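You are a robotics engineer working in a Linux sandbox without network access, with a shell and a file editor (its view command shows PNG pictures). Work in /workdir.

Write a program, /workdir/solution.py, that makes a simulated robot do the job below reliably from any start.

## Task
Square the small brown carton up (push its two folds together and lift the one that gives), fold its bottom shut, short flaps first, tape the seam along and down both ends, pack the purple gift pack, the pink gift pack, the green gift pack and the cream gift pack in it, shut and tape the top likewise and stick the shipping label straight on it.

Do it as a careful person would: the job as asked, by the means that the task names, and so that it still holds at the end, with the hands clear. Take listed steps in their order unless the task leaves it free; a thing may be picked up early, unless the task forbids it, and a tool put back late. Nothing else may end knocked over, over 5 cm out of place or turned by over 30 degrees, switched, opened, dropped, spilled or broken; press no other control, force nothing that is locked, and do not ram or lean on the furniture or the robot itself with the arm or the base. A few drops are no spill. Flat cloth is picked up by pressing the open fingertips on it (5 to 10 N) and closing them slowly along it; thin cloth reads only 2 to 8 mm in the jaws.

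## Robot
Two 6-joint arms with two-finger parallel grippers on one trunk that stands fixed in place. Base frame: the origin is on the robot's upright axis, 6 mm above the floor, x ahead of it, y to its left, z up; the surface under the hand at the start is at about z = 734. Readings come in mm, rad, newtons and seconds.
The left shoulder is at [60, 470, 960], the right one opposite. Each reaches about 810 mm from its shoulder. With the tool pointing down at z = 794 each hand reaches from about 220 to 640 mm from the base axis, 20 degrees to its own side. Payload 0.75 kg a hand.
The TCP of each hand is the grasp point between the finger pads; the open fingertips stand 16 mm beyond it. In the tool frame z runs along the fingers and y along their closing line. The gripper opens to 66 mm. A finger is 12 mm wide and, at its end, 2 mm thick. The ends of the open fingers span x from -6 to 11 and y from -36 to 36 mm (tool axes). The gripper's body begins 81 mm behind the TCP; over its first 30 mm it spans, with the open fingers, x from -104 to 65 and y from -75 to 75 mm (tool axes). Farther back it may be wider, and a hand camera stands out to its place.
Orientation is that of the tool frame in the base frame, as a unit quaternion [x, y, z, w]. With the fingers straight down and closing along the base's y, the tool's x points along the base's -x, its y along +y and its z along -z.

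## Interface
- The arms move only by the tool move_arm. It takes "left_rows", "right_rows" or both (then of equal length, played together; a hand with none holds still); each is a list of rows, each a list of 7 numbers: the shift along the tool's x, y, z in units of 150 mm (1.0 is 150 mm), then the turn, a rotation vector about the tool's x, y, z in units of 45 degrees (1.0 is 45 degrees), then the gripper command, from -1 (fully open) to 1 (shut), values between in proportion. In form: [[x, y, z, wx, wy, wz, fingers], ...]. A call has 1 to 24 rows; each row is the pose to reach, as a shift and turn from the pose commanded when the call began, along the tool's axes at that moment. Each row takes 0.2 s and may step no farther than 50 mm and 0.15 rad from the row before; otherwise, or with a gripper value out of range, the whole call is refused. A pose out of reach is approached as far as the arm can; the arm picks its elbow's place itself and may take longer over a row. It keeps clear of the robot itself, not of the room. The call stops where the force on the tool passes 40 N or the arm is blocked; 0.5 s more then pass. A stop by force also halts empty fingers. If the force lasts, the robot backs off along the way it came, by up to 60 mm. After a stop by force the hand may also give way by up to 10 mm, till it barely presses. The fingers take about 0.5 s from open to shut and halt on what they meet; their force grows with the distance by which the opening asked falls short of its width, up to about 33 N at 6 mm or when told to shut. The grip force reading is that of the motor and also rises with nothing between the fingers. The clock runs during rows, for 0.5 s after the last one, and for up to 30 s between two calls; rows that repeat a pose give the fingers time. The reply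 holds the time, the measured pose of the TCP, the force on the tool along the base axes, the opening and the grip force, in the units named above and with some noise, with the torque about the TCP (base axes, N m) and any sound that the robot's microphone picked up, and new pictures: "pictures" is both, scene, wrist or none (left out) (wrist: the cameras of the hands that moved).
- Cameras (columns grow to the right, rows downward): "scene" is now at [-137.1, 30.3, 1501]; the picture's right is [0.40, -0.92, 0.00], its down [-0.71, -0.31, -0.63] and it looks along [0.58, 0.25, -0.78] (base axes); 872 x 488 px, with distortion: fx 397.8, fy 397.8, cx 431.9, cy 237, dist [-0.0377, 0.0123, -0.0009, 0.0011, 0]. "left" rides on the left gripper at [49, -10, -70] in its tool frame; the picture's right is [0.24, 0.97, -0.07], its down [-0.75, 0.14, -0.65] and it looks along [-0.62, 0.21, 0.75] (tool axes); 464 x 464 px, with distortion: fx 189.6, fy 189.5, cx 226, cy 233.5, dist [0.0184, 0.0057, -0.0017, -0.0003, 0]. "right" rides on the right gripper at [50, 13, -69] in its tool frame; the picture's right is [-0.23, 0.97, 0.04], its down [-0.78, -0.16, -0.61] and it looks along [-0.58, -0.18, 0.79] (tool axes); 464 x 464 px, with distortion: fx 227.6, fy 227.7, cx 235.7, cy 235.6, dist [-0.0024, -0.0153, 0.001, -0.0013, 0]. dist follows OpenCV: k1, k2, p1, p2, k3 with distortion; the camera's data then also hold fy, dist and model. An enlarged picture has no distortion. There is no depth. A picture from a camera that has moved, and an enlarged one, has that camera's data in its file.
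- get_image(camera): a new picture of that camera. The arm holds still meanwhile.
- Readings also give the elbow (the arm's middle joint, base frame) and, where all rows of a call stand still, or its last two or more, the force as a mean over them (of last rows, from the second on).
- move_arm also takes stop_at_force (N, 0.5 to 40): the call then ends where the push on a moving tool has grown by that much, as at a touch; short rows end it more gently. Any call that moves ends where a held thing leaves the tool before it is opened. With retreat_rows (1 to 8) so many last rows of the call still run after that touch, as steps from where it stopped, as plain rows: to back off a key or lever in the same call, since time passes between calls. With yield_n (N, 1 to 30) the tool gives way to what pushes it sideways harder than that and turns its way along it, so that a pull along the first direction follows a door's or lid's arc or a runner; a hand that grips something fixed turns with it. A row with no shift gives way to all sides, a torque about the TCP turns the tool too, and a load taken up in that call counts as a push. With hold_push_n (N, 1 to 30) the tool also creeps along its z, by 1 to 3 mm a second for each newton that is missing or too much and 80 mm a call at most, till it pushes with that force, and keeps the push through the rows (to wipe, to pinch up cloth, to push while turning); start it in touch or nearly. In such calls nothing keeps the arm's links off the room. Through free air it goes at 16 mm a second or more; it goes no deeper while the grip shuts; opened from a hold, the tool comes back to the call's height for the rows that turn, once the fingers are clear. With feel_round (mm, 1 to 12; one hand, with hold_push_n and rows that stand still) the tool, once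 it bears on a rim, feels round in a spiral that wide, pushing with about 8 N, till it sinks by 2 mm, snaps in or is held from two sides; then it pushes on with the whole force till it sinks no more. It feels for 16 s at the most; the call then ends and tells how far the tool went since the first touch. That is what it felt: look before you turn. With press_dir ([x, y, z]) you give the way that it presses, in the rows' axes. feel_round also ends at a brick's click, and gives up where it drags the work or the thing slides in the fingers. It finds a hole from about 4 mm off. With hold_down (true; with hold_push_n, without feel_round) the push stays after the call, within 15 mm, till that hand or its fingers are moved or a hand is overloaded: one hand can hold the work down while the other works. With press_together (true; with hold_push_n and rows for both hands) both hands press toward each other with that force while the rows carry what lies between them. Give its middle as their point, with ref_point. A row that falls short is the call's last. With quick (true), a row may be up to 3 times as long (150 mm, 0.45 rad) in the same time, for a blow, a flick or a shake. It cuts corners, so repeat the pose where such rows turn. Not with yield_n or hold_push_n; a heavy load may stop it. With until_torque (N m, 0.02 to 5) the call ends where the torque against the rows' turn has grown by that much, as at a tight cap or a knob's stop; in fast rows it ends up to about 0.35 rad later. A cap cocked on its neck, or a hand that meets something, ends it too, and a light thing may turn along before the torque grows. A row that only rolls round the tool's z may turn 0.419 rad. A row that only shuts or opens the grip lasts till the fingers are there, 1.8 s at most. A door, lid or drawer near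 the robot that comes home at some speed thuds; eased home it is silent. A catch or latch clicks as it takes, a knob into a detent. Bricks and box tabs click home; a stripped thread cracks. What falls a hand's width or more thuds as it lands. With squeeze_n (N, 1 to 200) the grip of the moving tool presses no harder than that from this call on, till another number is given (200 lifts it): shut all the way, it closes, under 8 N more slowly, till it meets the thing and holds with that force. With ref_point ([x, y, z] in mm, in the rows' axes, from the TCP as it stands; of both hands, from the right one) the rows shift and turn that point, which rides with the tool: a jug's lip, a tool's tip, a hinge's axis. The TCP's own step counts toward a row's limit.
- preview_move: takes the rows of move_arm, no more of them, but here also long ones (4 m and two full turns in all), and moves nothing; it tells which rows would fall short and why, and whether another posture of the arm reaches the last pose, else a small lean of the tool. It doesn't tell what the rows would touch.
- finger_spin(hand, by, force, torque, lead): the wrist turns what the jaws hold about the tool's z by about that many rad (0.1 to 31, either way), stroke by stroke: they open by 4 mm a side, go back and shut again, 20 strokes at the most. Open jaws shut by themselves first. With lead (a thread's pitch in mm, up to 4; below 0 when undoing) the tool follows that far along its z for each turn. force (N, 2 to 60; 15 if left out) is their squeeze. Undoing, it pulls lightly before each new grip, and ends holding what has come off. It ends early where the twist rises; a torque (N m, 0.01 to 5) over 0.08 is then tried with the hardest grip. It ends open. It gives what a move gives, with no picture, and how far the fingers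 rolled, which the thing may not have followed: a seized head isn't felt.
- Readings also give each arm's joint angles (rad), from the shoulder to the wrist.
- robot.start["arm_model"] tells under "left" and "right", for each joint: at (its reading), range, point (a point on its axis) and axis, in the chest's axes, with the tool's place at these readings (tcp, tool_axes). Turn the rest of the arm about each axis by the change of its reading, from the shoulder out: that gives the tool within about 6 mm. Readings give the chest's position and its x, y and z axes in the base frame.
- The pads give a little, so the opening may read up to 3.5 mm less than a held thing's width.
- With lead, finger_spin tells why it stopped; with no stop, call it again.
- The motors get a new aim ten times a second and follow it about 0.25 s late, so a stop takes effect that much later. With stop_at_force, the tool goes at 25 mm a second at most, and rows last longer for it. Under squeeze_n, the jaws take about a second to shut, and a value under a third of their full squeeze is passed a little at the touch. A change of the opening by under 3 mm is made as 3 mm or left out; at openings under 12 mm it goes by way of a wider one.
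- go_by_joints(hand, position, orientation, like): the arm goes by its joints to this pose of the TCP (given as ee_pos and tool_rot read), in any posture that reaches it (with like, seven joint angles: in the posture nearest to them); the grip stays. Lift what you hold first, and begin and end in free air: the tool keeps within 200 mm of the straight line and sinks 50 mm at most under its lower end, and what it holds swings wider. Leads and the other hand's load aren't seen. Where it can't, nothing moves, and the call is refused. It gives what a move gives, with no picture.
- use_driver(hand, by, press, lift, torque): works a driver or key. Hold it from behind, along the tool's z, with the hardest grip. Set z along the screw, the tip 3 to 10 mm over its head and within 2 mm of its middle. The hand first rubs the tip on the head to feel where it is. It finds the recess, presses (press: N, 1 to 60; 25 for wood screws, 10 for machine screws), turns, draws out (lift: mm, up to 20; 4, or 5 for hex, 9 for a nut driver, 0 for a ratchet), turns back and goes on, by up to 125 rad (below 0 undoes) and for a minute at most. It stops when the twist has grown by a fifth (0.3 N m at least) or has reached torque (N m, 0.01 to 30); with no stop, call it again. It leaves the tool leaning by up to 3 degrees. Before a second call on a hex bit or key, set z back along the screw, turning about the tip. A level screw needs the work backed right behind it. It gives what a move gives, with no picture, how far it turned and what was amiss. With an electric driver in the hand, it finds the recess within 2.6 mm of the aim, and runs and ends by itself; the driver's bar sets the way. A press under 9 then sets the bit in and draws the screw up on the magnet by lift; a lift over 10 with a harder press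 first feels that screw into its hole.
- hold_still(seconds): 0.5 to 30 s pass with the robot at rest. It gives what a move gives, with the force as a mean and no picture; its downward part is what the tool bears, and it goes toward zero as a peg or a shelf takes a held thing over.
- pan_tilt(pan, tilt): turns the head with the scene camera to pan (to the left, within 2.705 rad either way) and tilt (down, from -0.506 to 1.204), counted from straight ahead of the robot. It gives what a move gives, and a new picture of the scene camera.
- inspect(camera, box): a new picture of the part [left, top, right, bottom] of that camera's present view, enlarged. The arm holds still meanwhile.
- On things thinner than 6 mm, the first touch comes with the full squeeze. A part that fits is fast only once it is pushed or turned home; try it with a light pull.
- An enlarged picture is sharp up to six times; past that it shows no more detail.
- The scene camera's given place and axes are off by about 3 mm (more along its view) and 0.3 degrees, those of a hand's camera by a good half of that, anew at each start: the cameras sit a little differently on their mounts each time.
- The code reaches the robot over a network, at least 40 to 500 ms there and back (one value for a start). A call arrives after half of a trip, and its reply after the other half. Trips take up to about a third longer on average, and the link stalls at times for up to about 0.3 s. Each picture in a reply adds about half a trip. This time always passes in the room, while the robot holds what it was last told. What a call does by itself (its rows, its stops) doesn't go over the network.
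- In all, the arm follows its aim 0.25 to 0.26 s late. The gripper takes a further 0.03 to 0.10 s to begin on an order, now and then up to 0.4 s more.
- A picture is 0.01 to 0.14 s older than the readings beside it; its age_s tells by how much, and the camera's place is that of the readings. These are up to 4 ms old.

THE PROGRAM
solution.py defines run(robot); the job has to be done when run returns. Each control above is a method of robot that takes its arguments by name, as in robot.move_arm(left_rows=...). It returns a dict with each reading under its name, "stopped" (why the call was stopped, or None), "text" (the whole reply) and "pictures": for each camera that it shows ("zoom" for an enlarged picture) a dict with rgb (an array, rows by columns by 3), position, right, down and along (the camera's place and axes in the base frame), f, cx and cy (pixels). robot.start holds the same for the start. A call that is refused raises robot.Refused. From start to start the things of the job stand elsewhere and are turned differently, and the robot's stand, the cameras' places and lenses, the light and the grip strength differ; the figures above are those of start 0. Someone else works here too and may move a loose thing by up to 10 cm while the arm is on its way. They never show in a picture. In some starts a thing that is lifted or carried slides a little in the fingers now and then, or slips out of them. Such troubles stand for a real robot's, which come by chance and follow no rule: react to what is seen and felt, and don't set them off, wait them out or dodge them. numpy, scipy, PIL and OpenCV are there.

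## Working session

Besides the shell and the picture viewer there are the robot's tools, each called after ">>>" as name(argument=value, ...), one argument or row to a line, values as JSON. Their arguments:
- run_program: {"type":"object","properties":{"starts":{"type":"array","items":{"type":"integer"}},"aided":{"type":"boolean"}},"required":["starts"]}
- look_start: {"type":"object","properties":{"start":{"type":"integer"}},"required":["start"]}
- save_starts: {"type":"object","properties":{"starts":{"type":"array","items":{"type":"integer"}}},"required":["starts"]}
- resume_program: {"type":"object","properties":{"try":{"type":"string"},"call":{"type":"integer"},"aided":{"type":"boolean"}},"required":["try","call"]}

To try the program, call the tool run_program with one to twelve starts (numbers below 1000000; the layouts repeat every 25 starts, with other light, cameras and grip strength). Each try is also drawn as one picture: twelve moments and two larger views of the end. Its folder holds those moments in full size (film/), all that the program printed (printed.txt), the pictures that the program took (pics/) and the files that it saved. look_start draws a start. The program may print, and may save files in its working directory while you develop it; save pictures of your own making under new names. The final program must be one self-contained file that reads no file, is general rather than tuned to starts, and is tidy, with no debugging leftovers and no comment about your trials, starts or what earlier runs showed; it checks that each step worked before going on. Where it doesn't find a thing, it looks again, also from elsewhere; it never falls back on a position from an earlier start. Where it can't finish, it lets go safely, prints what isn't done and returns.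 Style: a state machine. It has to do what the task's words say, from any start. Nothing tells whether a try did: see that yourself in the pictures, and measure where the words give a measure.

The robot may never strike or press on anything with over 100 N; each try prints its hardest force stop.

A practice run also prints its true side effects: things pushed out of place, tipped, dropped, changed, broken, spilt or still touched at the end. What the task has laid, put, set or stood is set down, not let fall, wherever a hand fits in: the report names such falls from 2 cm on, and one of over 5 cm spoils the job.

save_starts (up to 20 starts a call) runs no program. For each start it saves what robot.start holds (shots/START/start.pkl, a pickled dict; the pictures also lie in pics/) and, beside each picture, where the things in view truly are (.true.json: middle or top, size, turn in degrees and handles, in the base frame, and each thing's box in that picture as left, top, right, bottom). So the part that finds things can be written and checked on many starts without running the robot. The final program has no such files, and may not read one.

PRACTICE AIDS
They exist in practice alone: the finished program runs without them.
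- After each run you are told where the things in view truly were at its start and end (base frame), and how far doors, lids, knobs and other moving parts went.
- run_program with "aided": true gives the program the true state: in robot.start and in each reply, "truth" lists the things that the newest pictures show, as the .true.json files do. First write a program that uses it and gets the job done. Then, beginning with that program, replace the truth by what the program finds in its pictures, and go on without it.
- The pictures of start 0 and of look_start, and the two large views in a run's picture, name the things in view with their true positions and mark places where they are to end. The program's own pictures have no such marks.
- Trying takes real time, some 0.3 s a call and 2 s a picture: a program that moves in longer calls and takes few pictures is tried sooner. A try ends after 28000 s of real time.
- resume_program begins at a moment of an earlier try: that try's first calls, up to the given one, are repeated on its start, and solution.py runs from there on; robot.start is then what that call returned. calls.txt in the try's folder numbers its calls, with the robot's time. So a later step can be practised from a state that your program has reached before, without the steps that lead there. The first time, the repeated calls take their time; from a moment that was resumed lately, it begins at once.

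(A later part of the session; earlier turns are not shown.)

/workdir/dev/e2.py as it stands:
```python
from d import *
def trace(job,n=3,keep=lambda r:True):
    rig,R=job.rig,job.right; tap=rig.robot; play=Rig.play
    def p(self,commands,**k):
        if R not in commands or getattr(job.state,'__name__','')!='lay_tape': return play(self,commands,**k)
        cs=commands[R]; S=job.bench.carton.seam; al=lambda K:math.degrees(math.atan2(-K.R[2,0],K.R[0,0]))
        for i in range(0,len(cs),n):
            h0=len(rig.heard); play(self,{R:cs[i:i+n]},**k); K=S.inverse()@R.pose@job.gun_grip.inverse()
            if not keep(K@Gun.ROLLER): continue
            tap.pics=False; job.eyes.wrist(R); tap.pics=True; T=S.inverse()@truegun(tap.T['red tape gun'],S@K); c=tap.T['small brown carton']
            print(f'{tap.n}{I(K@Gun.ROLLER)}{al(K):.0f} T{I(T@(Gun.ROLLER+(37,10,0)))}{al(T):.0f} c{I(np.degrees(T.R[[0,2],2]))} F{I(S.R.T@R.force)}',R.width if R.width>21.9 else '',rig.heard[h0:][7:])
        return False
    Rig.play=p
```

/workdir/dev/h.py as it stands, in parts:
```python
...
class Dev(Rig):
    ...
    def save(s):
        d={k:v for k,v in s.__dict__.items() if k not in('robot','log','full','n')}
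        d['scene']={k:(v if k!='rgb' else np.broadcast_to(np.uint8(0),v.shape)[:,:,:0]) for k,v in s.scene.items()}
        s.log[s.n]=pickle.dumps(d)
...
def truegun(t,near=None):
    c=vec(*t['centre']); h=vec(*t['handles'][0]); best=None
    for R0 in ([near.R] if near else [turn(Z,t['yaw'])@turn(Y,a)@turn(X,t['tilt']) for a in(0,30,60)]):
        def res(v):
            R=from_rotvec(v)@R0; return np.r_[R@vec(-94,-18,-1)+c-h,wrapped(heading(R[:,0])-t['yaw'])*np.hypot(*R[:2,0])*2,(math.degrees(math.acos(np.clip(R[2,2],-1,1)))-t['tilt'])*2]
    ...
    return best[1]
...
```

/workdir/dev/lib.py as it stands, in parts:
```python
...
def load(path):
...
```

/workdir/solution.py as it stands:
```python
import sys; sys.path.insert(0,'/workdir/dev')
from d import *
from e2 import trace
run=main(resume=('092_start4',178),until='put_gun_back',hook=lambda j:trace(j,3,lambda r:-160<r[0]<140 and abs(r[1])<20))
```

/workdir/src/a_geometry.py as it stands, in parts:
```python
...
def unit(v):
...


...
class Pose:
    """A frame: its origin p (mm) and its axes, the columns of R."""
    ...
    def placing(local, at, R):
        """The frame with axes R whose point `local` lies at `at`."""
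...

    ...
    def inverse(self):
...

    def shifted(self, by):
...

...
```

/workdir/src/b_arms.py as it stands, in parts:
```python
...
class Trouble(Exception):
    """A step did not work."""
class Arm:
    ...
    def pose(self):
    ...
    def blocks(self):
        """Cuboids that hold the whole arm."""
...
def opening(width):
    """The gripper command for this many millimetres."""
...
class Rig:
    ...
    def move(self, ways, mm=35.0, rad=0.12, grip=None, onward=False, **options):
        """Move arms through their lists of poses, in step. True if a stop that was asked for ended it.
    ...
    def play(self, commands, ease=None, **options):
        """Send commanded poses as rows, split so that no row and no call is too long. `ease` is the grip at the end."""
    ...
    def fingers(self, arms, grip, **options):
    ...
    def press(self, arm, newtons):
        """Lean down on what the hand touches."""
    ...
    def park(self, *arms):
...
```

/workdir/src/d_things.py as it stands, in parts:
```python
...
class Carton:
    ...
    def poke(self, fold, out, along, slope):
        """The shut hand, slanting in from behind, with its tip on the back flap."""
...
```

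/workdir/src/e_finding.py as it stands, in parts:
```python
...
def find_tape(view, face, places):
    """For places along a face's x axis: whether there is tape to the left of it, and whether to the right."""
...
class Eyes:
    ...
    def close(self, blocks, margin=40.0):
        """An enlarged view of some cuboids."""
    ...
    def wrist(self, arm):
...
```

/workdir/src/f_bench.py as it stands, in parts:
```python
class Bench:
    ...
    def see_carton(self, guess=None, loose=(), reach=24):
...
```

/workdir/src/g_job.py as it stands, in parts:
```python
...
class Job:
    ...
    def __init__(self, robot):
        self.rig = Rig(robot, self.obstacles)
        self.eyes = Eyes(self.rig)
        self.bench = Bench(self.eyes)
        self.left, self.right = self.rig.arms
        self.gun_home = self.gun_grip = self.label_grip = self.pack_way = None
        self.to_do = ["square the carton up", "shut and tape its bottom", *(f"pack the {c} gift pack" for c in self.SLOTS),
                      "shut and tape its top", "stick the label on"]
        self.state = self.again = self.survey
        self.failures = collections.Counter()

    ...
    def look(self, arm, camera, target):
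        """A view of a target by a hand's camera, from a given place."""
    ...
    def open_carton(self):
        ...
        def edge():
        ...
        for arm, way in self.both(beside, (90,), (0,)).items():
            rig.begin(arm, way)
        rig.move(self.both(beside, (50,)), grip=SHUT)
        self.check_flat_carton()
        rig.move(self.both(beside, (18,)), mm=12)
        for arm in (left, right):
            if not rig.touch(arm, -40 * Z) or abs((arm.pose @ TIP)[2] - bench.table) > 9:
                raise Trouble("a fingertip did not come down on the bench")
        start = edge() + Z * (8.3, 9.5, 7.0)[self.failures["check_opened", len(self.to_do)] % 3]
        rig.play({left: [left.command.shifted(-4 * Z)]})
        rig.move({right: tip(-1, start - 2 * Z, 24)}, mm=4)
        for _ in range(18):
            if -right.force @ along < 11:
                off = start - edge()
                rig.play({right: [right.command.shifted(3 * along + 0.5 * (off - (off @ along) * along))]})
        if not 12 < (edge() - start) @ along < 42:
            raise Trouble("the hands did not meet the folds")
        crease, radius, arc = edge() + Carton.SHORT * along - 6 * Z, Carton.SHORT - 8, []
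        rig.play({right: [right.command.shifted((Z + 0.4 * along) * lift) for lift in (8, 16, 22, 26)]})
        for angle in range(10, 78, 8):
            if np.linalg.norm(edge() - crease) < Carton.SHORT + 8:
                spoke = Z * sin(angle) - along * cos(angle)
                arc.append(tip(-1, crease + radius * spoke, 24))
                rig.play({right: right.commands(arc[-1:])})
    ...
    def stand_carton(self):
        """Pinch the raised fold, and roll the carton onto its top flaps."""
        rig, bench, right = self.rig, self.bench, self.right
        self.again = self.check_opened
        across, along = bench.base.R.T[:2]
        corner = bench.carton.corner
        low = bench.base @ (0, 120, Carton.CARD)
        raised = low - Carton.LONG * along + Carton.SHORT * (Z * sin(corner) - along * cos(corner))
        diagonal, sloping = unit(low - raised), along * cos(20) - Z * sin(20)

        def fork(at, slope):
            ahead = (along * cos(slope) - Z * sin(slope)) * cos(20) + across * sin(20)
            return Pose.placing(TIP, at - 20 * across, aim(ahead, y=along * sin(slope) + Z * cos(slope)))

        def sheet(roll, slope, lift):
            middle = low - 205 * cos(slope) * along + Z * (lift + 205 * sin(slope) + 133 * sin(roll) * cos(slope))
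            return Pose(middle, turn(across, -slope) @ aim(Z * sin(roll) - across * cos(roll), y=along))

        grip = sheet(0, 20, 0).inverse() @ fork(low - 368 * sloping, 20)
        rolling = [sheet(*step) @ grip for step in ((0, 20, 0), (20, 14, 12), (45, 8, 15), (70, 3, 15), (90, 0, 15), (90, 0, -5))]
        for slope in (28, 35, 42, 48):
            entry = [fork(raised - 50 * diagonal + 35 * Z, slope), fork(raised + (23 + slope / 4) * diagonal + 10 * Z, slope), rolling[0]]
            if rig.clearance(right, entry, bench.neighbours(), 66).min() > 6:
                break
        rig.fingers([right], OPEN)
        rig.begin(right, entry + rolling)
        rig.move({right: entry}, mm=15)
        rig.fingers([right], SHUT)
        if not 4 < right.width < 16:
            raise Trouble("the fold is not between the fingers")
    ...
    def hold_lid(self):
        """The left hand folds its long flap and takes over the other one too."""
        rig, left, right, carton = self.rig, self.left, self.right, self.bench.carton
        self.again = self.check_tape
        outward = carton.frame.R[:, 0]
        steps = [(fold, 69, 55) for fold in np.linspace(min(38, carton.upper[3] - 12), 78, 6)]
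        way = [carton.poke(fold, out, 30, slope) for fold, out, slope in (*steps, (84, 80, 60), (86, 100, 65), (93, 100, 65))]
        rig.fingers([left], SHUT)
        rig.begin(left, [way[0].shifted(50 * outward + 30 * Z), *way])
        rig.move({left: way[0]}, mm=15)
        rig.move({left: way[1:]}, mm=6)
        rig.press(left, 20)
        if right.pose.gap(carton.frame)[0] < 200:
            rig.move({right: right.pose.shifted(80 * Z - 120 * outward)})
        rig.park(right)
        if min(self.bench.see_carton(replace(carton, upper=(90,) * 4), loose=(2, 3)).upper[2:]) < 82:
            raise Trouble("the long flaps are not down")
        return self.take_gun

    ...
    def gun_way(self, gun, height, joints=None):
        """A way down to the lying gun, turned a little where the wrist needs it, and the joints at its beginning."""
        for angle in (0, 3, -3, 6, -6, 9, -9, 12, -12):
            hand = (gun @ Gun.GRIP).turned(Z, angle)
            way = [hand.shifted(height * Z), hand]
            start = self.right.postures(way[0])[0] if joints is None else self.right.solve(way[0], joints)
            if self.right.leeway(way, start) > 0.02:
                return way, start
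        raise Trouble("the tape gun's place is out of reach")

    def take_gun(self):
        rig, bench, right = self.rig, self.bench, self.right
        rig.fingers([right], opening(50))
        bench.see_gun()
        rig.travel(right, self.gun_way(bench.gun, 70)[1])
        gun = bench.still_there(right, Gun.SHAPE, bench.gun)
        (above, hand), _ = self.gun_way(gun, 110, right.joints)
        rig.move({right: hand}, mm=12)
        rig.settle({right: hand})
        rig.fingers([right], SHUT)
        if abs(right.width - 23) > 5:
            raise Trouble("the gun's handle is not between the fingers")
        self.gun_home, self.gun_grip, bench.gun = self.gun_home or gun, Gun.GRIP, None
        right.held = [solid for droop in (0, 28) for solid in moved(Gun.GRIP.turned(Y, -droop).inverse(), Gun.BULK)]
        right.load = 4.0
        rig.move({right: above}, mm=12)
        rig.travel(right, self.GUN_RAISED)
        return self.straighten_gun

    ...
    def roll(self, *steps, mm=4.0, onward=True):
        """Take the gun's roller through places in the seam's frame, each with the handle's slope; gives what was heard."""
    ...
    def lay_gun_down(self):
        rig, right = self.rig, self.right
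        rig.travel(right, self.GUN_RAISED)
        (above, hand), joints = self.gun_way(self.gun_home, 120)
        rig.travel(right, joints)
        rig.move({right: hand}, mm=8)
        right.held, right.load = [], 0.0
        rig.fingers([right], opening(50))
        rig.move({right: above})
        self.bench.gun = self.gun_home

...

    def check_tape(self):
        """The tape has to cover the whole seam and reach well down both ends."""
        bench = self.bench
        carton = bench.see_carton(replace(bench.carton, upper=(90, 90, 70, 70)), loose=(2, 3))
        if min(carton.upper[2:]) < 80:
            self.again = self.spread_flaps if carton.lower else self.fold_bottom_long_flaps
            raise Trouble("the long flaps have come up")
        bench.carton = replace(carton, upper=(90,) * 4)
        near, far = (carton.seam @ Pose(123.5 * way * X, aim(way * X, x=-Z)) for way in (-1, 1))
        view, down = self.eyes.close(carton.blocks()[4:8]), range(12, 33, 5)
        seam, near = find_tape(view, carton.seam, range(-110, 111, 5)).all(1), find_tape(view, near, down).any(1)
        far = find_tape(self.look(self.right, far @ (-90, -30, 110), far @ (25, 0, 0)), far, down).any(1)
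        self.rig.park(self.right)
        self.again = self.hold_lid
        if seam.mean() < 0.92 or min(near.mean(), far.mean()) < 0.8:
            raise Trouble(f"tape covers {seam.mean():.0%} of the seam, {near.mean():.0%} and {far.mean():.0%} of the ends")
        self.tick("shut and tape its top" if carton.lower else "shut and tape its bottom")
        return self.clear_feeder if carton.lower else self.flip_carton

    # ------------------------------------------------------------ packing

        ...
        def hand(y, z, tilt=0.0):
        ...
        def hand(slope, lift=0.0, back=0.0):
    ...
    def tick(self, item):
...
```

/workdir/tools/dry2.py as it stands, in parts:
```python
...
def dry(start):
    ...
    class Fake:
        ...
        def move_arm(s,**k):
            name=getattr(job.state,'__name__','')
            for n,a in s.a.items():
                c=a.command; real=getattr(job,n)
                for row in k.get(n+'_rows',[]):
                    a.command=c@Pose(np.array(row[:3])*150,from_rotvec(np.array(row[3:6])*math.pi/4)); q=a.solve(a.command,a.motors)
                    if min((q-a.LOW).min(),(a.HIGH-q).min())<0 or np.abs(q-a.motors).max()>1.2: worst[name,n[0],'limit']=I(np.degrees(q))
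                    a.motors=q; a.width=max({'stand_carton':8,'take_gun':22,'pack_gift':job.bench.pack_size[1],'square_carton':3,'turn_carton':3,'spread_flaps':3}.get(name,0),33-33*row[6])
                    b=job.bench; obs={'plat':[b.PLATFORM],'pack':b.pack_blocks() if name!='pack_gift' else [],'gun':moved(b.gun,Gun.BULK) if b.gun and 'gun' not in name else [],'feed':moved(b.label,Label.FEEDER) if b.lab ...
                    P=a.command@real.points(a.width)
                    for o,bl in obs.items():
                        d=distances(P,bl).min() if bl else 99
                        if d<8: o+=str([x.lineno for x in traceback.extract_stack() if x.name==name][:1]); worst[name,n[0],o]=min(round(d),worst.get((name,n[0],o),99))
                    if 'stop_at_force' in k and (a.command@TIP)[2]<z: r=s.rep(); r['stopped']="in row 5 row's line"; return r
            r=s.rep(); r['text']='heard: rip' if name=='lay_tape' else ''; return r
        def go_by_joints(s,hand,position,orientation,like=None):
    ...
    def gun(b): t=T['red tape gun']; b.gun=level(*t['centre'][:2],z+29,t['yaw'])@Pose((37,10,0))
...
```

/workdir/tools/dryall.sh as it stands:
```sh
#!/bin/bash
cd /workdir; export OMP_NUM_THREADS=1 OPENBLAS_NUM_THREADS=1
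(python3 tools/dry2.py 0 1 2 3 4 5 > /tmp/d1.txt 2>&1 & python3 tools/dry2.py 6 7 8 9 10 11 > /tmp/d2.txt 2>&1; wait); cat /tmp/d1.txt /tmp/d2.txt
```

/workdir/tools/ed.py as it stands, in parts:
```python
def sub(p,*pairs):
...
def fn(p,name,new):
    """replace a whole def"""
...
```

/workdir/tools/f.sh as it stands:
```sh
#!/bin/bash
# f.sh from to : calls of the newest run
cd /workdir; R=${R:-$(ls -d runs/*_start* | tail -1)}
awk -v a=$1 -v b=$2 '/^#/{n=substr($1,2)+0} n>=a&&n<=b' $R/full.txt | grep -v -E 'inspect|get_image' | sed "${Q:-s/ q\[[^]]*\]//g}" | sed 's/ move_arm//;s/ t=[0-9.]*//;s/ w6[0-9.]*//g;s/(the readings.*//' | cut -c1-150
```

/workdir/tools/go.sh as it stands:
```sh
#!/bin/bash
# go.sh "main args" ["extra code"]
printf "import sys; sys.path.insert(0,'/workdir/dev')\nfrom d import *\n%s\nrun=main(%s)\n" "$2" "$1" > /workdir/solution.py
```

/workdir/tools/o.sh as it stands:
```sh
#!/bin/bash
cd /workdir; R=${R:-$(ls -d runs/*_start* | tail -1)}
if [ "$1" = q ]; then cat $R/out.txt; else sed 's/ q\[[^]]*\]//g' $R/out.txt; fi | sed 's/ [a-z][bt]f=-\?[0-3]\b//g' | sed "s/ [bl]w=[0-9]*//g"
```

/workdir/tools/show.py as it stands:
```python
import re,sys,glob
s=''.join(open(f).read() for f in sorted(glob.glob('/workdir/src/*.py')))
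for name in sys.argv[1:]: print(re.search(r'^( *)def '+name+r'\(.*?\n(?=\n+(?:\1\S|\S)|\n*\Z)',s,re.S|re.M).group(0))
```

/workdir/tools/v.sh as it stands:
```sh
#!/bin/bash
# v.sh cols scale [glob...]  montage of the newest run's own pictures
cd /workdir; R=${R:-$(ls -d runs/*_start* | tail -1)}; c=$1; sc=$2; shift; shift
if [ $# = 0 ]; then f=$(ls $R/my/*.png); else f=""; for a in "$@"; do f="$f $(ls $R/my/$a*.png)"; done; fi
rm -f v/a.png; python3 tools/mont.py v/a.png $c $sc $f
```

View /workdir/v/a.png

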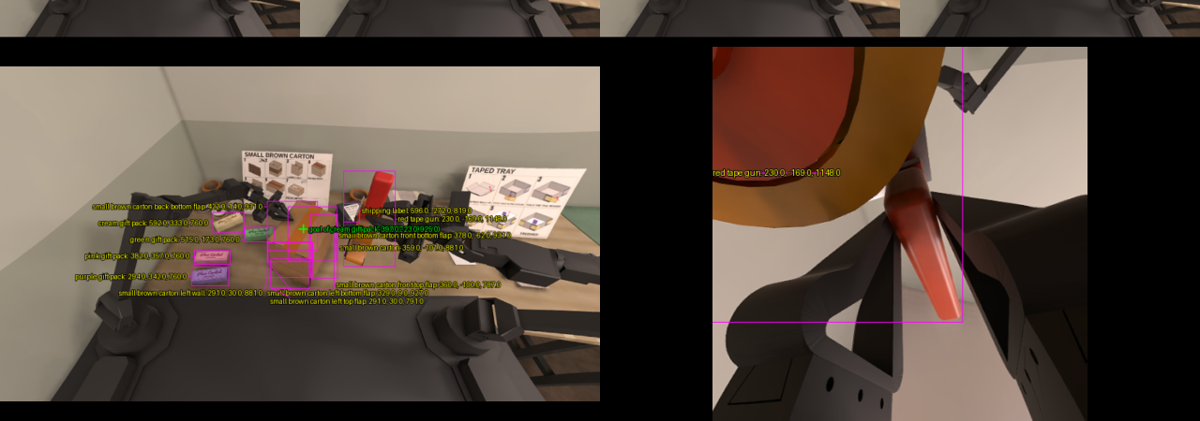

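```bash
cd /workdir && python3 - <<'E'
from PIL import Image
im=Image.open('/workdir/runs/093_start4/film/11_428s.png'); print(im.size)
w,h=im.size
im.crop((int(w*.42),int(h*.36),int(w*.6),int(h*.7))).resize((560,590),Image.LANCZOS).save('/workdir/v/a.png')
E
grep -h -i "tape" runs/093_start4/calls.txt | head -3; python3 - <<'E'
import json
T=json.load(open('/workdir/runs/092_start4/my/210_zoom.json'))['truth']
print([n for n in T])
E
```

```text
(640, 400)
['small brown carton', 'purple gift pack', 'small brown carton inside', 'pink gift pack', 'green gift pack', 'cream gift pack', 'shipping label', 'red tape gun', 'white liner pad', 'small brown carton front bottom flap']
```

View /workdir/v/a.png

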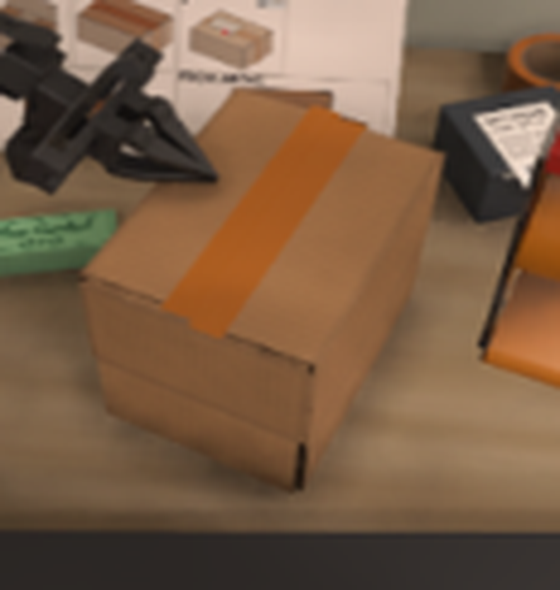

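```bash
cd /workdir
cat >> dev/e2.py <<'E'
def trials(job):
    rig,R,L,c=job.rig,job.right,job.left,job.bench.carton; tap=rig.robot; S=c.seam; al=lambda K:math.degrees(math.atan2(-K.R[2,0],K.R[0,0]))
    def go(*st,**k): return ''.join(w[0] for w in re.findall('rip|snap',job.roll(*st,**k))) or '-'
    def tr():
        K=S.inverse()@R.pose@job.gun_grip.inverse(); tap.pics=False; job.eyes.wrist(R); tap.pics=True; T=S.inverse()@truegun(tap.T['red tape gun'],S@K)
        return f'T{I(T@(Gun.ROLLER+(37,10,0)))}{al(T):.0f} w{R.width}'
    job.roll((162,-60,6,88),(160,0,-34,88),(158,0,-58,88),mm=12)
    print('far',go((108,0,-58,88),(108,0,-14,88)),go((108,0,4,82),(102,0,0,60),(96,0,-9,45),(43,0,-11,45)))
    aside=c.poke(90,36,0,65); rig.move({L:[L.pose.shifted(15*Z),aside.shifted(15*Z),aside.shifted(-3*Z)]},mm=8); rig.press(L,20)
    print('top-20',go((43,0,-20,45)),tr(),go((-10,0,-20,45)),tr(),go((-70,0,-20,45)),tr())
    W={'C':[(-140,0,-11,38),(-119,0,-15,38),(-119,0,-55,38)],'A':[(-155,0,-7,38),(-155,0,-15,38),(-119,0,-15,38),(-119,0,-55,38)],
       'B':[(-155,0,-7,38),(-119,0,-9,38),(-119,0,-55,38)],'D':[(-155,0,-7,32),(-155,0,-15,32),(-108,0,-15,32),(-108,0,-55,32)],
       'E':[(-140,0,-11,32),(-108,0,-15,32),(-108,0,-55,32)],'F':[(-155,0,-7,32),(-155,0,-15,32),(-119,0,-15,32),(-119,0,-55,32)],
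       'G':[(-155,0,-7,32),(-155,0,-28,32),(-108,0,-28,32),(-108,0,-55,32)]}
    for n,w in W.items():
        print(n,go((-110,0,-14,w[0][3])),go(w[0]),tr(),go(*w[1:-1]),tr(),go(w[-1]),tr(),go((-165,0,-50,38),(-190,0,40,38),(-60,0,50,38),mm=10),go((-60,0,-14,38),mm=6))
        if n in 'CA': job.eyes.close(c.blocks()[4:8])
    for z in(-11,-4,2,7):
        print('top',z,go((-60,0,90,42),(60,0,40,42),mm=12),go((60,0,z,42),mm=6),go((0,0,z,42)),tr(),go((-60,0,z,42)),tr())
    job.roll((-60,0,90,42),(-100,-200,90,75),mm=12); job.eyes.close(c.blocks()[4:8]); job.state=None
E
tools/go.sh "resume=('092_start4',178),hook=trials" "from e2 import trials"
```

```text
(no output)
```

>>> resume_program(
  try="092_start4",
  call=178,
  aided=true,
)

```text
start 4: the program ran to its end; ended at 582 s after 116 calls; force stops 0; side effects: order carton back bottom is still touched; order gun is still touched; picture: runs/094_start4/film.png
truly, at the start (base frame, mm): small brown carton middle [349.0, 58.0, 746.0], turned -74.0 degrees; purple gift pack middle [294.0, 342.0, 760.0], turned -81.0 degrees; small brown carton inside top [306.0, 46.0, 833.0], turned -74.0 degrees; pink gift pack middle [384.0, 307.0, 760.0], turned -93.0 degrees; green gift pack middle [513.0, 172.0, 760.0], turned -79.0 degrees; cream gift pack middle [592.0, 333.0, 760.0], turned -57.0 degrees; shipping label middle [596.0, -272.0, 819.0], turned -73.0 degrees; small brown carton front bottom flap middle [259.0, 32.0, 746.0], turned to 0.0 degrees (shut 90.0, open 0.0); small brown carton left bottom flap middle [253.0, 67.0, 753.0], turned to 0.0 degrees (shut 90.0, open 0.0); small brown carton back bottom flap middle [306.0, -131.0, 756.0], turned to 0.0 degrees (shut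 90.0, open 0.0); small brown carton left wall middle [339.0, 92.0, 753.0], turned to 2.0 degrees (shut 90.0, open 0.0); small brown carton back wall middle [396.0, -105.0, 756.0], turned to 178.0 degrees (shut 90.0, open 0.0); small brown carton front top flap middle [439.0, 84.0, 746.0], turned to 0.0 degrees (shut 90.0, open 0.0); small brown carton left top flap middle [425.0, 117.0, 753.0], turned to 0.0 degrees (shut 90.0, open 0.0); small brown carton back top flap middle [486.0, -79.0, 756.0], turned to 0.0 degrees (shut 90.0, open 0.0); red tape gun middle [354.0, -353.0, 773.0], turned 61.0 degrees
truly, at the end (base frame, mm): small brown carton middle [360.0, -101.0, 881.0], turned -26.0 degrees; purple gift pack middle [294.0, 342.0, 760.0], turned -81.0 degrees; small brown carton inside top [398.0, -23.0, 925.0], turned -26.0 degrees; pink gift pack middle [382.0, 357.0, 760.0], turned -89.0 degrees; green gift pack middle [515.0, 173.0, 760.0], turned -81.0 degrees; cream gift pack middle [592.0, 333.0, 760.0], turned -57.0 degrees; shipping label middle [596.0, -272.0, 819.0], turned -73.0 degrees; small brown carton back bottom flap middle [423.0, 13.0, 931.0], turned to 90.3 degrees (shut 90.0, open 0.0); small brown carton back wall middle [442.0, 52.0, 881.0], turned to 92.3 degrees (shut 90.0, open 0.0); red tape gun middle [230.0, -173.0, 1162.0], turned -37.0 degrees; small brown carton right bottom flap middle [473.0, -58.0, 927.0], turned to 90.0 degrees (shut 90.0, open 0.0); small brown carton front bottom flap middle [379.0, -62.0, 931.0], turned to 90.1 degrees (shut 90.0, open 0.0); small brown carton left bottom flap middle [330.0, 9.0, 927.0], turned to 90.0 degrees (shut 90.0, open 0.0); small brown carton right wall middle [511.0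, -78.0, 881.0], turned to 87.7 degrees (shut 90.0, open 0.0); small brown carton left wall middle [292.0, 29.0, 881.0], turned to 87.7 degrees (shut 90.0, open 0.0); small brown carton left top flap middle [292.0, 29.0, 791.0], turned to 0.0 degrees (shut 90.0, open 0.0)
truly, parts that move: small brown carton front bottom flap turns from 90 (shut) to 0 (open) degrees: 0 at the start, 0 to 90.3 on the way, 90.1 at the end; small brown carton left bottom flap turns from 90 (shut) to 0 (open) degrees: 0 at the start, 0 to 90 on the way, 90 at the end; small brown carton back bottom flap turns from 90 (shut) to 0 (open) degrees: 0 at the start, 0 to 90.3 on the way, 90.3 at the end; small brown carton left wall turns from 90 (shut) to 0 (open) degrees: 2 at the start, 2 to 87.8 on the way, 87.7 at the end; small brown carton back wall turns from 90 (shut) to 0 (open) degrees: 178 at the start, 92.2 to 178 on the way, 92.3 at the end; small brown carton front top flap turns from 90 (shut) to 0 (open) degrees: 0 at the start, 0 to 0.9 on the way, 0.9 at the end; small brown carton left top flap turns from 90 (shut) to 0 (open) degrees: 0 at the start, 0 to 0 on the way, 0 at the end; small brown carton back top flap turns from 90 (shut) to 0 (open) degrees: 0 at the start, 0 to 0 on the way, 0 at the end
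```

```bash
cd /workdir && tools/o.sh; tools/v.sh 3 0.5 ''
```

```text
far rr rrr
top-20 - T[50,4,12]42 w21.8 rr T[-1,4,10]43 w21.8 rr T[-58,2,11]42 w21.8
C rr r T[-139,-2,-4]39 w21.8 - T[-135,-2,-19]43 w22.0 - T[-134,-1,-56]43 w22.2 - sr
A rr r T[-152,-5,1]39 w21.8 - T[-134,-5,-18]43 w22.0 - T[-135,-6,-60]44 w22.2 - sr
B rr r T[-153,-11,-3]39 w21.8 - T[-135,-11,-13]44 w22.0 - T[-133,-8,-60]44 w22.2 - sr
D rr r T[-151,-14,-3]33 w21.8 r T[-135,-14,-33]43 w23.1 r T[-134,-11,-73]43 w23.3 s r
E rr r T[-134,-14,-8]33 w21.8 r T[-134,-13,-36]44 w23.5 r T[-134,-12,-78]45 w23.8 s r
F rr r T[-146,-13,-6]33 w21.8 - T[-133,-13,-32]40 w22.7 - T[-134,-11,-73]41 w23.1 - sr
G rrr r T[-144,-13,-9]34 w21.8 - T[-132,-12,-57]45 w23.8 - T[-132,-8,-81]45 w24.0 - srr
top -11 s r rr T[28,-9,12]37 w22.0 rrr T[-34,-10,11]38 w22.0
top -4 s r rr T[21,-7,11]40 w21.8 rrr T[-38,-9,12]40 w21.8
top 2 s - rr T[19,-8,11]41 w21.8 rr T[-43,-11,10]41 w21.8
top 7 s - - T[18,-12,12]41 w21.8 - T[-43,-12,12]42 w21.8
@294 END ['shut and tape its bottom']
```

View /workdir/v/a.png

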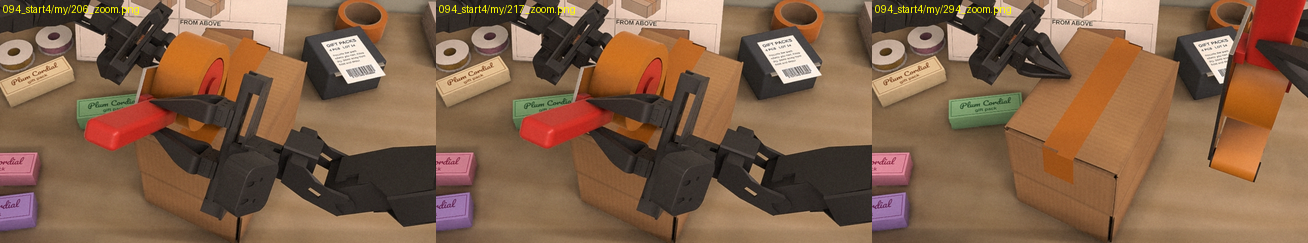

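```bash
cd /workdir
python3 tools/show.py find_carton fit search Outline | head -150; R=runs/092_start4 tools/f.sh 89 101 | cut -c1-100
```

```text
def find_carton(views, guess, reach, loose):
    """A standing carton within `reach` mm of a guess, and the share of its edges found.

    The flaps numbered in `loose` are looked for anew; the others are about as in the guess."""
    view, frame = views[0], guess.frame
    corners = [guess.corner] if abs(guess.corner - 90) < 5 else np.arange(max(8, guess.corner - 30), guess.corner + 31, 5)
    for step in (8, 4) if reach > 30 else (4,):
        turns = round(reach / step / 1.5)
        found = [(*search(view, replace(guess, frame=Pose(), corner=corner).blocks(), grid(reach, reach, step) + frame.p,
                          frame.yaw + np.arange(-turns, turns + 1) * step / 2.5, step), corner) for corner in corners]
        _, frame, corner = max(found, key=lambda f: f[0])
        reach, corners = 12, [c for c in corners if abs(c - corner) < 9]
    carton = replace(guess, frame=frame, corner=corner)
    for index in loose:
        carton = find_flap(view, carton, index)

    def build(numbers):
        return Carton(level(*numbers[:4]), numbers[4], tuple(numbers[5:]), guess.lower)

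    numbers, share = fit(views, lambda n: build(n).blocks(), (*frame.p, frame.yaw, corner, *carton.upper),
                         (10, 10, 0.2, 5, 3, 2, 2, 2, 2))
    return build(numbers), share

def fit(views, build, guess, spread, reaches=(7.0, 4.0, 2.0, 1.2)):
    """Adjust the numbers that `build` turns into cuboids till their edges lie on those of the pictures.

    Gives the numbers and the share of the edges that were found."""
    numbers = guess = np.array(guess, float)
    spread = np.array(spread, float)
    for reach in reaches:
        blocks = build(numbers)
        outlines = [(view, Outline(view, blocks)) for view in views]
        found = [(view, line, *view.edges(line.of(blocks), reach)) for view, line in outlines if len(line.owners)]
        if not found:
            return numbers, 0.0
        weights = np.concatenate([f[4] for f in found])

        def misses(trial):
            built = np.asarray(build(trial))
            return np.concatenate([((view.pixels(line.of(built)).mean(1) - spot) * across).sum(1) / (across ** 2).sum(1)
                                   for view, line, spot, across, _ in found])

        miss = misses(numbers)
        slopes = np.column_stack([(misses(numbers + nudge) - miss) / 0.01 for nudge in np.diag(0.01 * spread)])
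        change = np.zeros(len(numbers))
        for _ in range(12):
            trust = weights / ((0.35 * reach) ** 2 + (miss + slopes @ change) ** 2)
            change = np.linalg.solve(slopes.T * trust @ slopes + np.eye(len(change)),
                                     (guess - numbers) / spread - slopes.T @ (trust * miss))
        numbers = numbers + change * spread
    return numbers, (weights * (np.abs(misses(numbers)) < reach)).sum() / (len(weights) + 3)

def search(view, shape, places, yaws, step, paint=()):
    """Where among the places, and how turned, a shape best matches a picture: the score and the frame.

    The score is that of its edges, times that of `paint`: pairs of the shape's points and an image of
    how well each pixel would suit them."""
    middle = places.mean(0)
    blurred = cv2.GaussianBlur(view.tones, (0, 0), max(0.6, 0.35 * step * view.scale(middle)))
    hidden = view.hidden()
    bare = copy.copy(view)
    bare.screens = []
    best = []
    for yaw in yaws:
        frame, shifts, scores = level(*middle, yaw), places - middle, np.ones(len(places))
        for points, image in paint:
            scores *= view.at(view.pixels(frame @ points + shifts[:, None]), image).mean(1)
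        shifts, scores = (values[scores >= 0.4 * scores.max()] for values in (shifts, scores))
        segments = Outline(bare, moved(frame, shape), 40.0).of(moved(frame, shape)) + shifts[:, None, None]
        seen = 1 - view.at(view.pixels(segments.mean(-2)), hidden)
        scores *= (view.contrast(segments, blurred, 0.7 * step) * seen + 0.3 * (1 - seen)).sum(1) / (seen.shape[1] + 4)
        best.append((scores.max(), frame.shifted(shifts[scores.argmax()])))
    return max(best, key=lambda found: found[0])

#89 L246 r p[278,-471,1079] F[4,1,3]
#90 L247 r p[389,-235,861] F[1,0,3]
#91 L248 r p[374,-136,886] F[1,1,3]
#92 L249 r p[374,-136,886] F[0,2,3] w0.0
#93 L48 r p[374,-137,886] F[0,0,3] w25.1
#94 L50 r p[364,-182,931] F[5,4,-4] w25.1
#95 L51 r p[280,-472,1080] F[2,0,-4] w25.1
#96 L48 l p[282,472,1079] F[1,0,-3] w25.1
#98 L246 r p[280,-474,1080] F[1,1,-4]
#99 L247 r p[364,-214,859] F[2,0,2]
#100 L248 r p[356,-113,882] F[2,2,-2]
#101 L249 r p[356,-113,884] F[2,2,0]Traceback (most recent call last):
  File "/workdir/tools/show.py", line 3, in <module>
    for name in sys.argv[1:]: print(re.search(r'^( *)def '+name+r'\(.*?\n(?=\n+(?:\1\S|\S)|\n*\Z)',s,re.S|re.M).group(0))
                                    ^^^^^^^^^^^^^^^^^^^^^^^^^^^^^^^^^^^^^^^^^^^^^^^^^^^^^^^^^^^^^^^^^^^^^^^^^^^^^^^^^
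AttributeError: 'NoneType' object has no attribute 'group'
```

```bash
cd /workdir && python3 - <<'E'
import json,glob
for f in sorted(glob.glob('/workdir/runs/092_start4/my/0[89]*.json'))+sorted(glob.glob('/workdir/runs/092_start1/my/17*.json')):
    T=json.load(open(f))['truth']
    print(f[-16:],[ (t.get('now')) for n,t in T.items() if 'wall' in n],T['small brown carton']['centre'],T['small brown carton']['yaw'])
E
python3 tools/show.py find_flap; grep -n "class Outline" -A32 src/c_vision.py;  R=runs/092_start4 tools/v.sh 2 0.6 088 097
```

```text
my/088_zoom.json [] [358.0, 102.0, 746.0] -81.0
my/097_zoom.json [17.7] [354.0, 126.0, 746.0] -84.0
my/177_zoom.json [] [387.0, 100.0, 737.0] -90.0
def find_flap(view, carton, index):
    """The carton with one upper flap folded as far as the picture shows."""
    blurred = cv2.GaussianBlur(view.tones, (0, 0), 1.5 * view.scale(carton.frame.p))
    found = []
    for change in range(-45, 46, 3):
        trial = carton.folded({index: carton.upper[index] + change})
        blocks = trial.blocks()[:8]
        edges = Outline(view, [blocks[index]]).of([blocks[index]])
        edges = edges[view.sees(edges.mean(1), blocks)]
        found.append(((view.contrast(edges, blurred, 3.0) - 0.4).sum() / (len(edges) + 8) - 0.001 * abs(change), trial))
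    return max(found, key=lambda f: f[0])[1]

106:class Outline:
107-    """The pieces of some cuboids' edges that a view shows."""
108-
109-    def __init__(self, view, blocks, piece=24.0):
110-        owners, ends = [], []
111-        for index, solid in enumerate(blocks):
112-            halves = np.linalg.norm(solid[:, :3], axis=0)
113-            corners = ((-1, -1), (-1, 1), (1, -1), (1, 1)) if halves.min() > 0 else ((0, 0),)
114-            for axis in np.flatnonzero(halves > 3):
115-                cuts = np.linspace(-1, 1, max(1, round(2 * halves[axis] / piece)) + 1)
116-                pieces = [[(a, *corner), (b, *corner)] for a, b in zip(cuts, cuts[1:]) for corner in corners]
117-                ends.append(np.roll(pieces, axis, -1))
118-                owners += [index] * len(pieces)
119-        self.owners, self.ends = np.array(owners), np.insert(np.concatenate(ends), 3, 1.0, axis=-1)
120-        segments = self.of(blocks)
121-        seen = view.sees(segments.mean(1), blocks)
122-        sight = unit(segments.mean(1) - view.frame.p)
123-        seen &= np.abs((unit(segments[:, 1] - segments[:, 0]) * sight).sum(1)) < 0.95
124-        self.owners, self.ends = self.owners[seen], self.ends[seen]
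125-
126-    def of(self, blocks):
127-        return np.einsum("kij,kej->kei", np.asarray(blocks)[self.owners], self.ends)
128-
129-
130-def grid(reach_x, reach_y, step):
131-    xs, ys = (np.arange(-round(r / step), round(r / step) + 1) * step for r in (reach_x, reach_y))
132-    return np.stack(np.broadcast_arrays(xs[:, None], ys, 0.0), -1).reshape(-1, 3)
133-
134-
135-def search(view, shape, places, yaws, step, paint=()):
136-    """Where among the places, and how turned, a shape best matches a picture: the score and the frame.
137-
138-    The score is that of its edges, times that of `paint`: pairs of the shape's points and an image of
```

View /workdir/v/a.png

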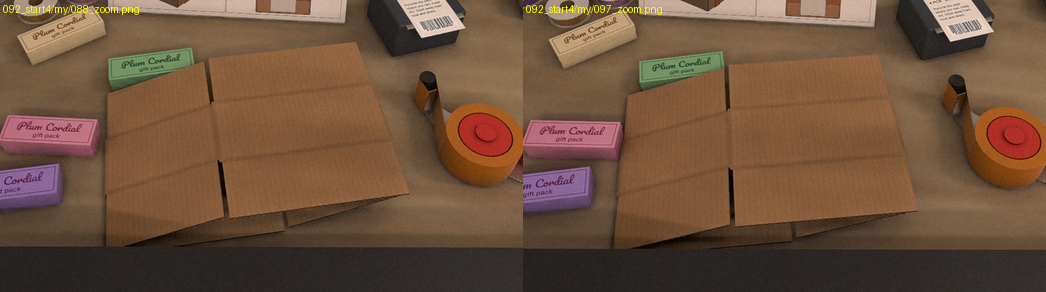

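```bash
cd /workdir && cat > /tmp/e.py <<'E'
import sys; sys.path.insert(0,'/workdir/tools')
from ed import *
sub('g','''(8.3, 9.5, 7.0)[''','''(7.5, 6.0, 8.5)[''',
'''        rig.move({right: tip(-1, start - 2 * Z, 24)}, mm=4)
        for _ in range(18):
            if -right.force @ along < 11:
                off = start - edge()
                rig.play({right: [right.command.shifted(3 * along + 0.5 * (off - (off @ along) * along))]})
''','''        rig.move({right: [tip(-1, start - 5 * along, 24), tip(-1, start + 2 * along - 2 * Z, 24)]}, mm=3)
        for _ in range(17):
            if -right.force @ along < 11:
                rig.play({right: [right.command.shifted(3 * along + 0.4 * Z * (start - edge()))]})
''',
'''        diagonal, sloping = unit(low - raised), along * cos(20) - Z * sin(20)

        def fork(at, slope):
            ahead = (along * cos(slope) - Z * sin(slope)) * cos(20) + across * sin(20)
            return Pose.placing(TIP, at - 20 * across, aim(ahead, y=along * sin(slope) + Z * cos(slope)))
''','''
        def fork(at, slope, deep, over=0):
            ahead, up = along * cos(slope) - Z * sin(slope), along * sin(slope) + Z * cos(slope)
            return Pose.placing(TIP, at + deep * ahead + over * up - 20 * across, aim(ahead * cos(20) + across * sin(20), y=up))
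''','fork(low - 368 * sloping, 20)','fork(low, 20, -368)',
'for slope in (28, 35, 42, 48):','for slope in (28, 35, 42, 48, 55):',
'[fork(raised - 50 * diagonal + 35 * Z, slope), fork(raised + (23 + slope / 4) * diagonal + 10 * Z, slope), rolling[0]]',
'[fork(raised, slope, -60, 5), fork(raised, slope, 0, 10), fork(raised, slope, 30, slope / 2.7), rolling[0]]',
'''        if min(self.bench.see_carton(replace(carton, upper=(90,) * 4), loose=(2, 3)).upper[2:]) < 82:''',
'''        if min(self.bench.see_carton(replace(carton, upper=(90,) * 4), loose=(2, 3) * (carton.upper[3] != 90)).upper[2:]) < 82:''',
'''            way = [hand.shifted(height * Z), hand]
            start =''','''            way = [hand.shifted(gun.R @ (-8, 0, height)), hand.shifted(gun.R @ (-8, 0, 4)), hand]
            start =''',
'''        (above, hand), _ = self.gun_way(gun, 110, right.joints)
        rig.move({right: hand}, mm=12)''','''        (above, behind, hand), _ = self.gun_way(gun, 110, right.joints)
        rig.move({right: [behind, hand]}, mm=10)''',
'''        (above, hand), joints = self.gun_way(self.gun_home, 120)''','''        (above, behind, hand), joints = self.gun_way(self.gun_home, 120)''',
'''        rig.fingers([right], opening(50))
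        rig.move({right: above})''','''        rig.fingers([right], opening(34))
        rig.move({right: [behind, above]}, mm=20)''',
'''        self.gun_home, self.gun_grip, bench.gun = self.gun_home or gun, Gun.GRIP, None
''','''        self.gun_home, self.gun_grip, self.gun_width, bench.gun = self.gun_home or gun, Gun.GRIP, right.width, None
''','self.gun_home = self.gun_grip = self','self.gun_home = self.gun_grip = self.gun_width = self')
fn('g','lay_tape','''    def press_roller(self, pried, steps):
        """Go through the steps till the gun's handle pries the jaws open by so many mm; gives the last one."""
        for step in steps:
            self.roll(step)
            if self.right.width >= self.gun_width + pried:
                break
        return step

    def lay_tape(self):
        """Roll the tape up the far end, along the seam and down the near end, and tip the gun to cut it."""
        rig, left, carton = self.rig, self.left, self.bench.carton
        self.again = self.take_gun
        self.roll((162, -60, 6, 88), (160, 0, -34, 90), (158, 0, -62, 91), mm=12)
        far = self.press_roller(0.35, [(x, 0, -62, 91) for x in range(112, 95, -4)])[0]
        if "rip" not in self.roll((far, 0, -16, 90)):
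            self.roll((165, 0, -14, 88), (165, -60, 30, 88), mm=12)
            raise Trouble("the tape did not take")
        self.roll((106, 0, 0, 82), (104, 0, -8, 60), (98, 0, -20, 45), (43, 0, -21, 45))
        aside = carton.poke(90, 36, 0, 65)
        rig.move({left: [left.pose.shifted(15 * Z), aside.shifted(15 * Z), aside.shifted(-3 * Z)]}, mm=8)
        rig.press(left, 20)
        self.roll((-40, 0, -21, 45), (-112, 0, -21, 38), (-135, 0, -18, 33), (-150, 0, -16, 29))
        near = self.press_roller(1.3, [(-126, 0, -15, 29), (-116, 0, -9, 29), *[(x, 0, -4, 29) for x in range(-111, -95, 4)]])[0]
        self.roll((near, 0, -40, 29))
        for slope in (38, 44, 50, 56):
            if "snap" in self.roll((near - 6, 0, -45, slope)):
                break
        self.roll((-160, 0, -45, 45), (-178, 0, 10, 45), mm=6)
        self.roll((-185, -30, 45, 60), (-100, -200, 60, 75), mm=12)
        return self.put_gun_back
''')
fn('g','check_tape','''    def check_tape(self):
        """The tape has to cover the whole seam and reach well down both ends."""
        bench = self.bench
        carton = bench.see_carton(replace(bench.carton, upper=(90, 90, 70, 70)), loose=(2, 3))
        view, down = self.eyes.close(carton.blocks()[4:8]), range(12, 38, 5)
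        seam = find_tape(view, carton.seam, range(-110, 111, 5)).all(1)
        if seam.mean() < 0.25 and min(carton.upper[2:]) < 80:
            self.again = self.spread_flaps if carton.lower else self.fold_bottom_long_flaps
            raise Trouble("the long flaps have come up")
        bench.carton = replace(carton, upper=(90,) * 4)
        near, far = (carton.seam @ Pose(123.5 * way * X, aim(way * X, x=-Z)) for way in (-1, 1))
        near = find_tape(view, near, down).any(1)
        far = find_tape(self.look(self.right, far @ (-90, -30, 110), far @ (25, 0, 0)), far, down).any(1)
        self.rig.park(self.right)
        self.again = self.hold_lid
        if seam.mean() < 0.92 or min(near.mean(), far.mean()) < 0.8:
            raise Trouble(f"tape covers {seam.mean():.0%} of the seam, {near.mean():.0%} and {far.mean():.0%} of the ends")
        self.tick("shut and tape its top" if carton.lower else "shut and tape its bottom")
        return self.clear_feeder if carton.lower else self.flip_carton
''')
sub('g','loose=(2, 3) * (carton.upper[3] != 90))','loose=() if carton.upper[3] == 90 else (2, 3))')
E
python3 /tmp/e.py && sed -i "s/'take_gun':22,/'take_gun':22,'lay_tape':22+2*(abs((job.bench.carton.seam.inverse()@a.command@job.gun_grip.inverse()@Gun.ROLLER)[0])<109 if name=='lay_tape' else 0),/" tools/dry2.py && tools/dryall.sh 2>&1 | sed 's/open_carton[^ ]* //g; s/at\/[^ ]* *//g' | cut -c1-250
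```

```text
0 351 lay_tape/r/plat[498]:8
1 350 
2 355 lay_tape/r/plat[498]:5
3 352 
4 352 stand_carton/r/gun[246]:7 flip_carton/r/gun[569]:8 take_label/r/feed[703]:7
5 356 
6 346 pack_gift/l/carton[630]:-1 pack_gift/l/carton[632]:-2 pack_gift/l/carton[633]:1 pack_gift/l/carton[637]:-2 pack_gift/l/carton[644]:0
7 352 
8 349 lay_tape/r/plat[498]:4 lay_tape/r/plat[500]:7
9 351 
10 355 
11 350 
```

```bash
cd /workdir && tools/go.sh ""
```

```text
(no output)
```

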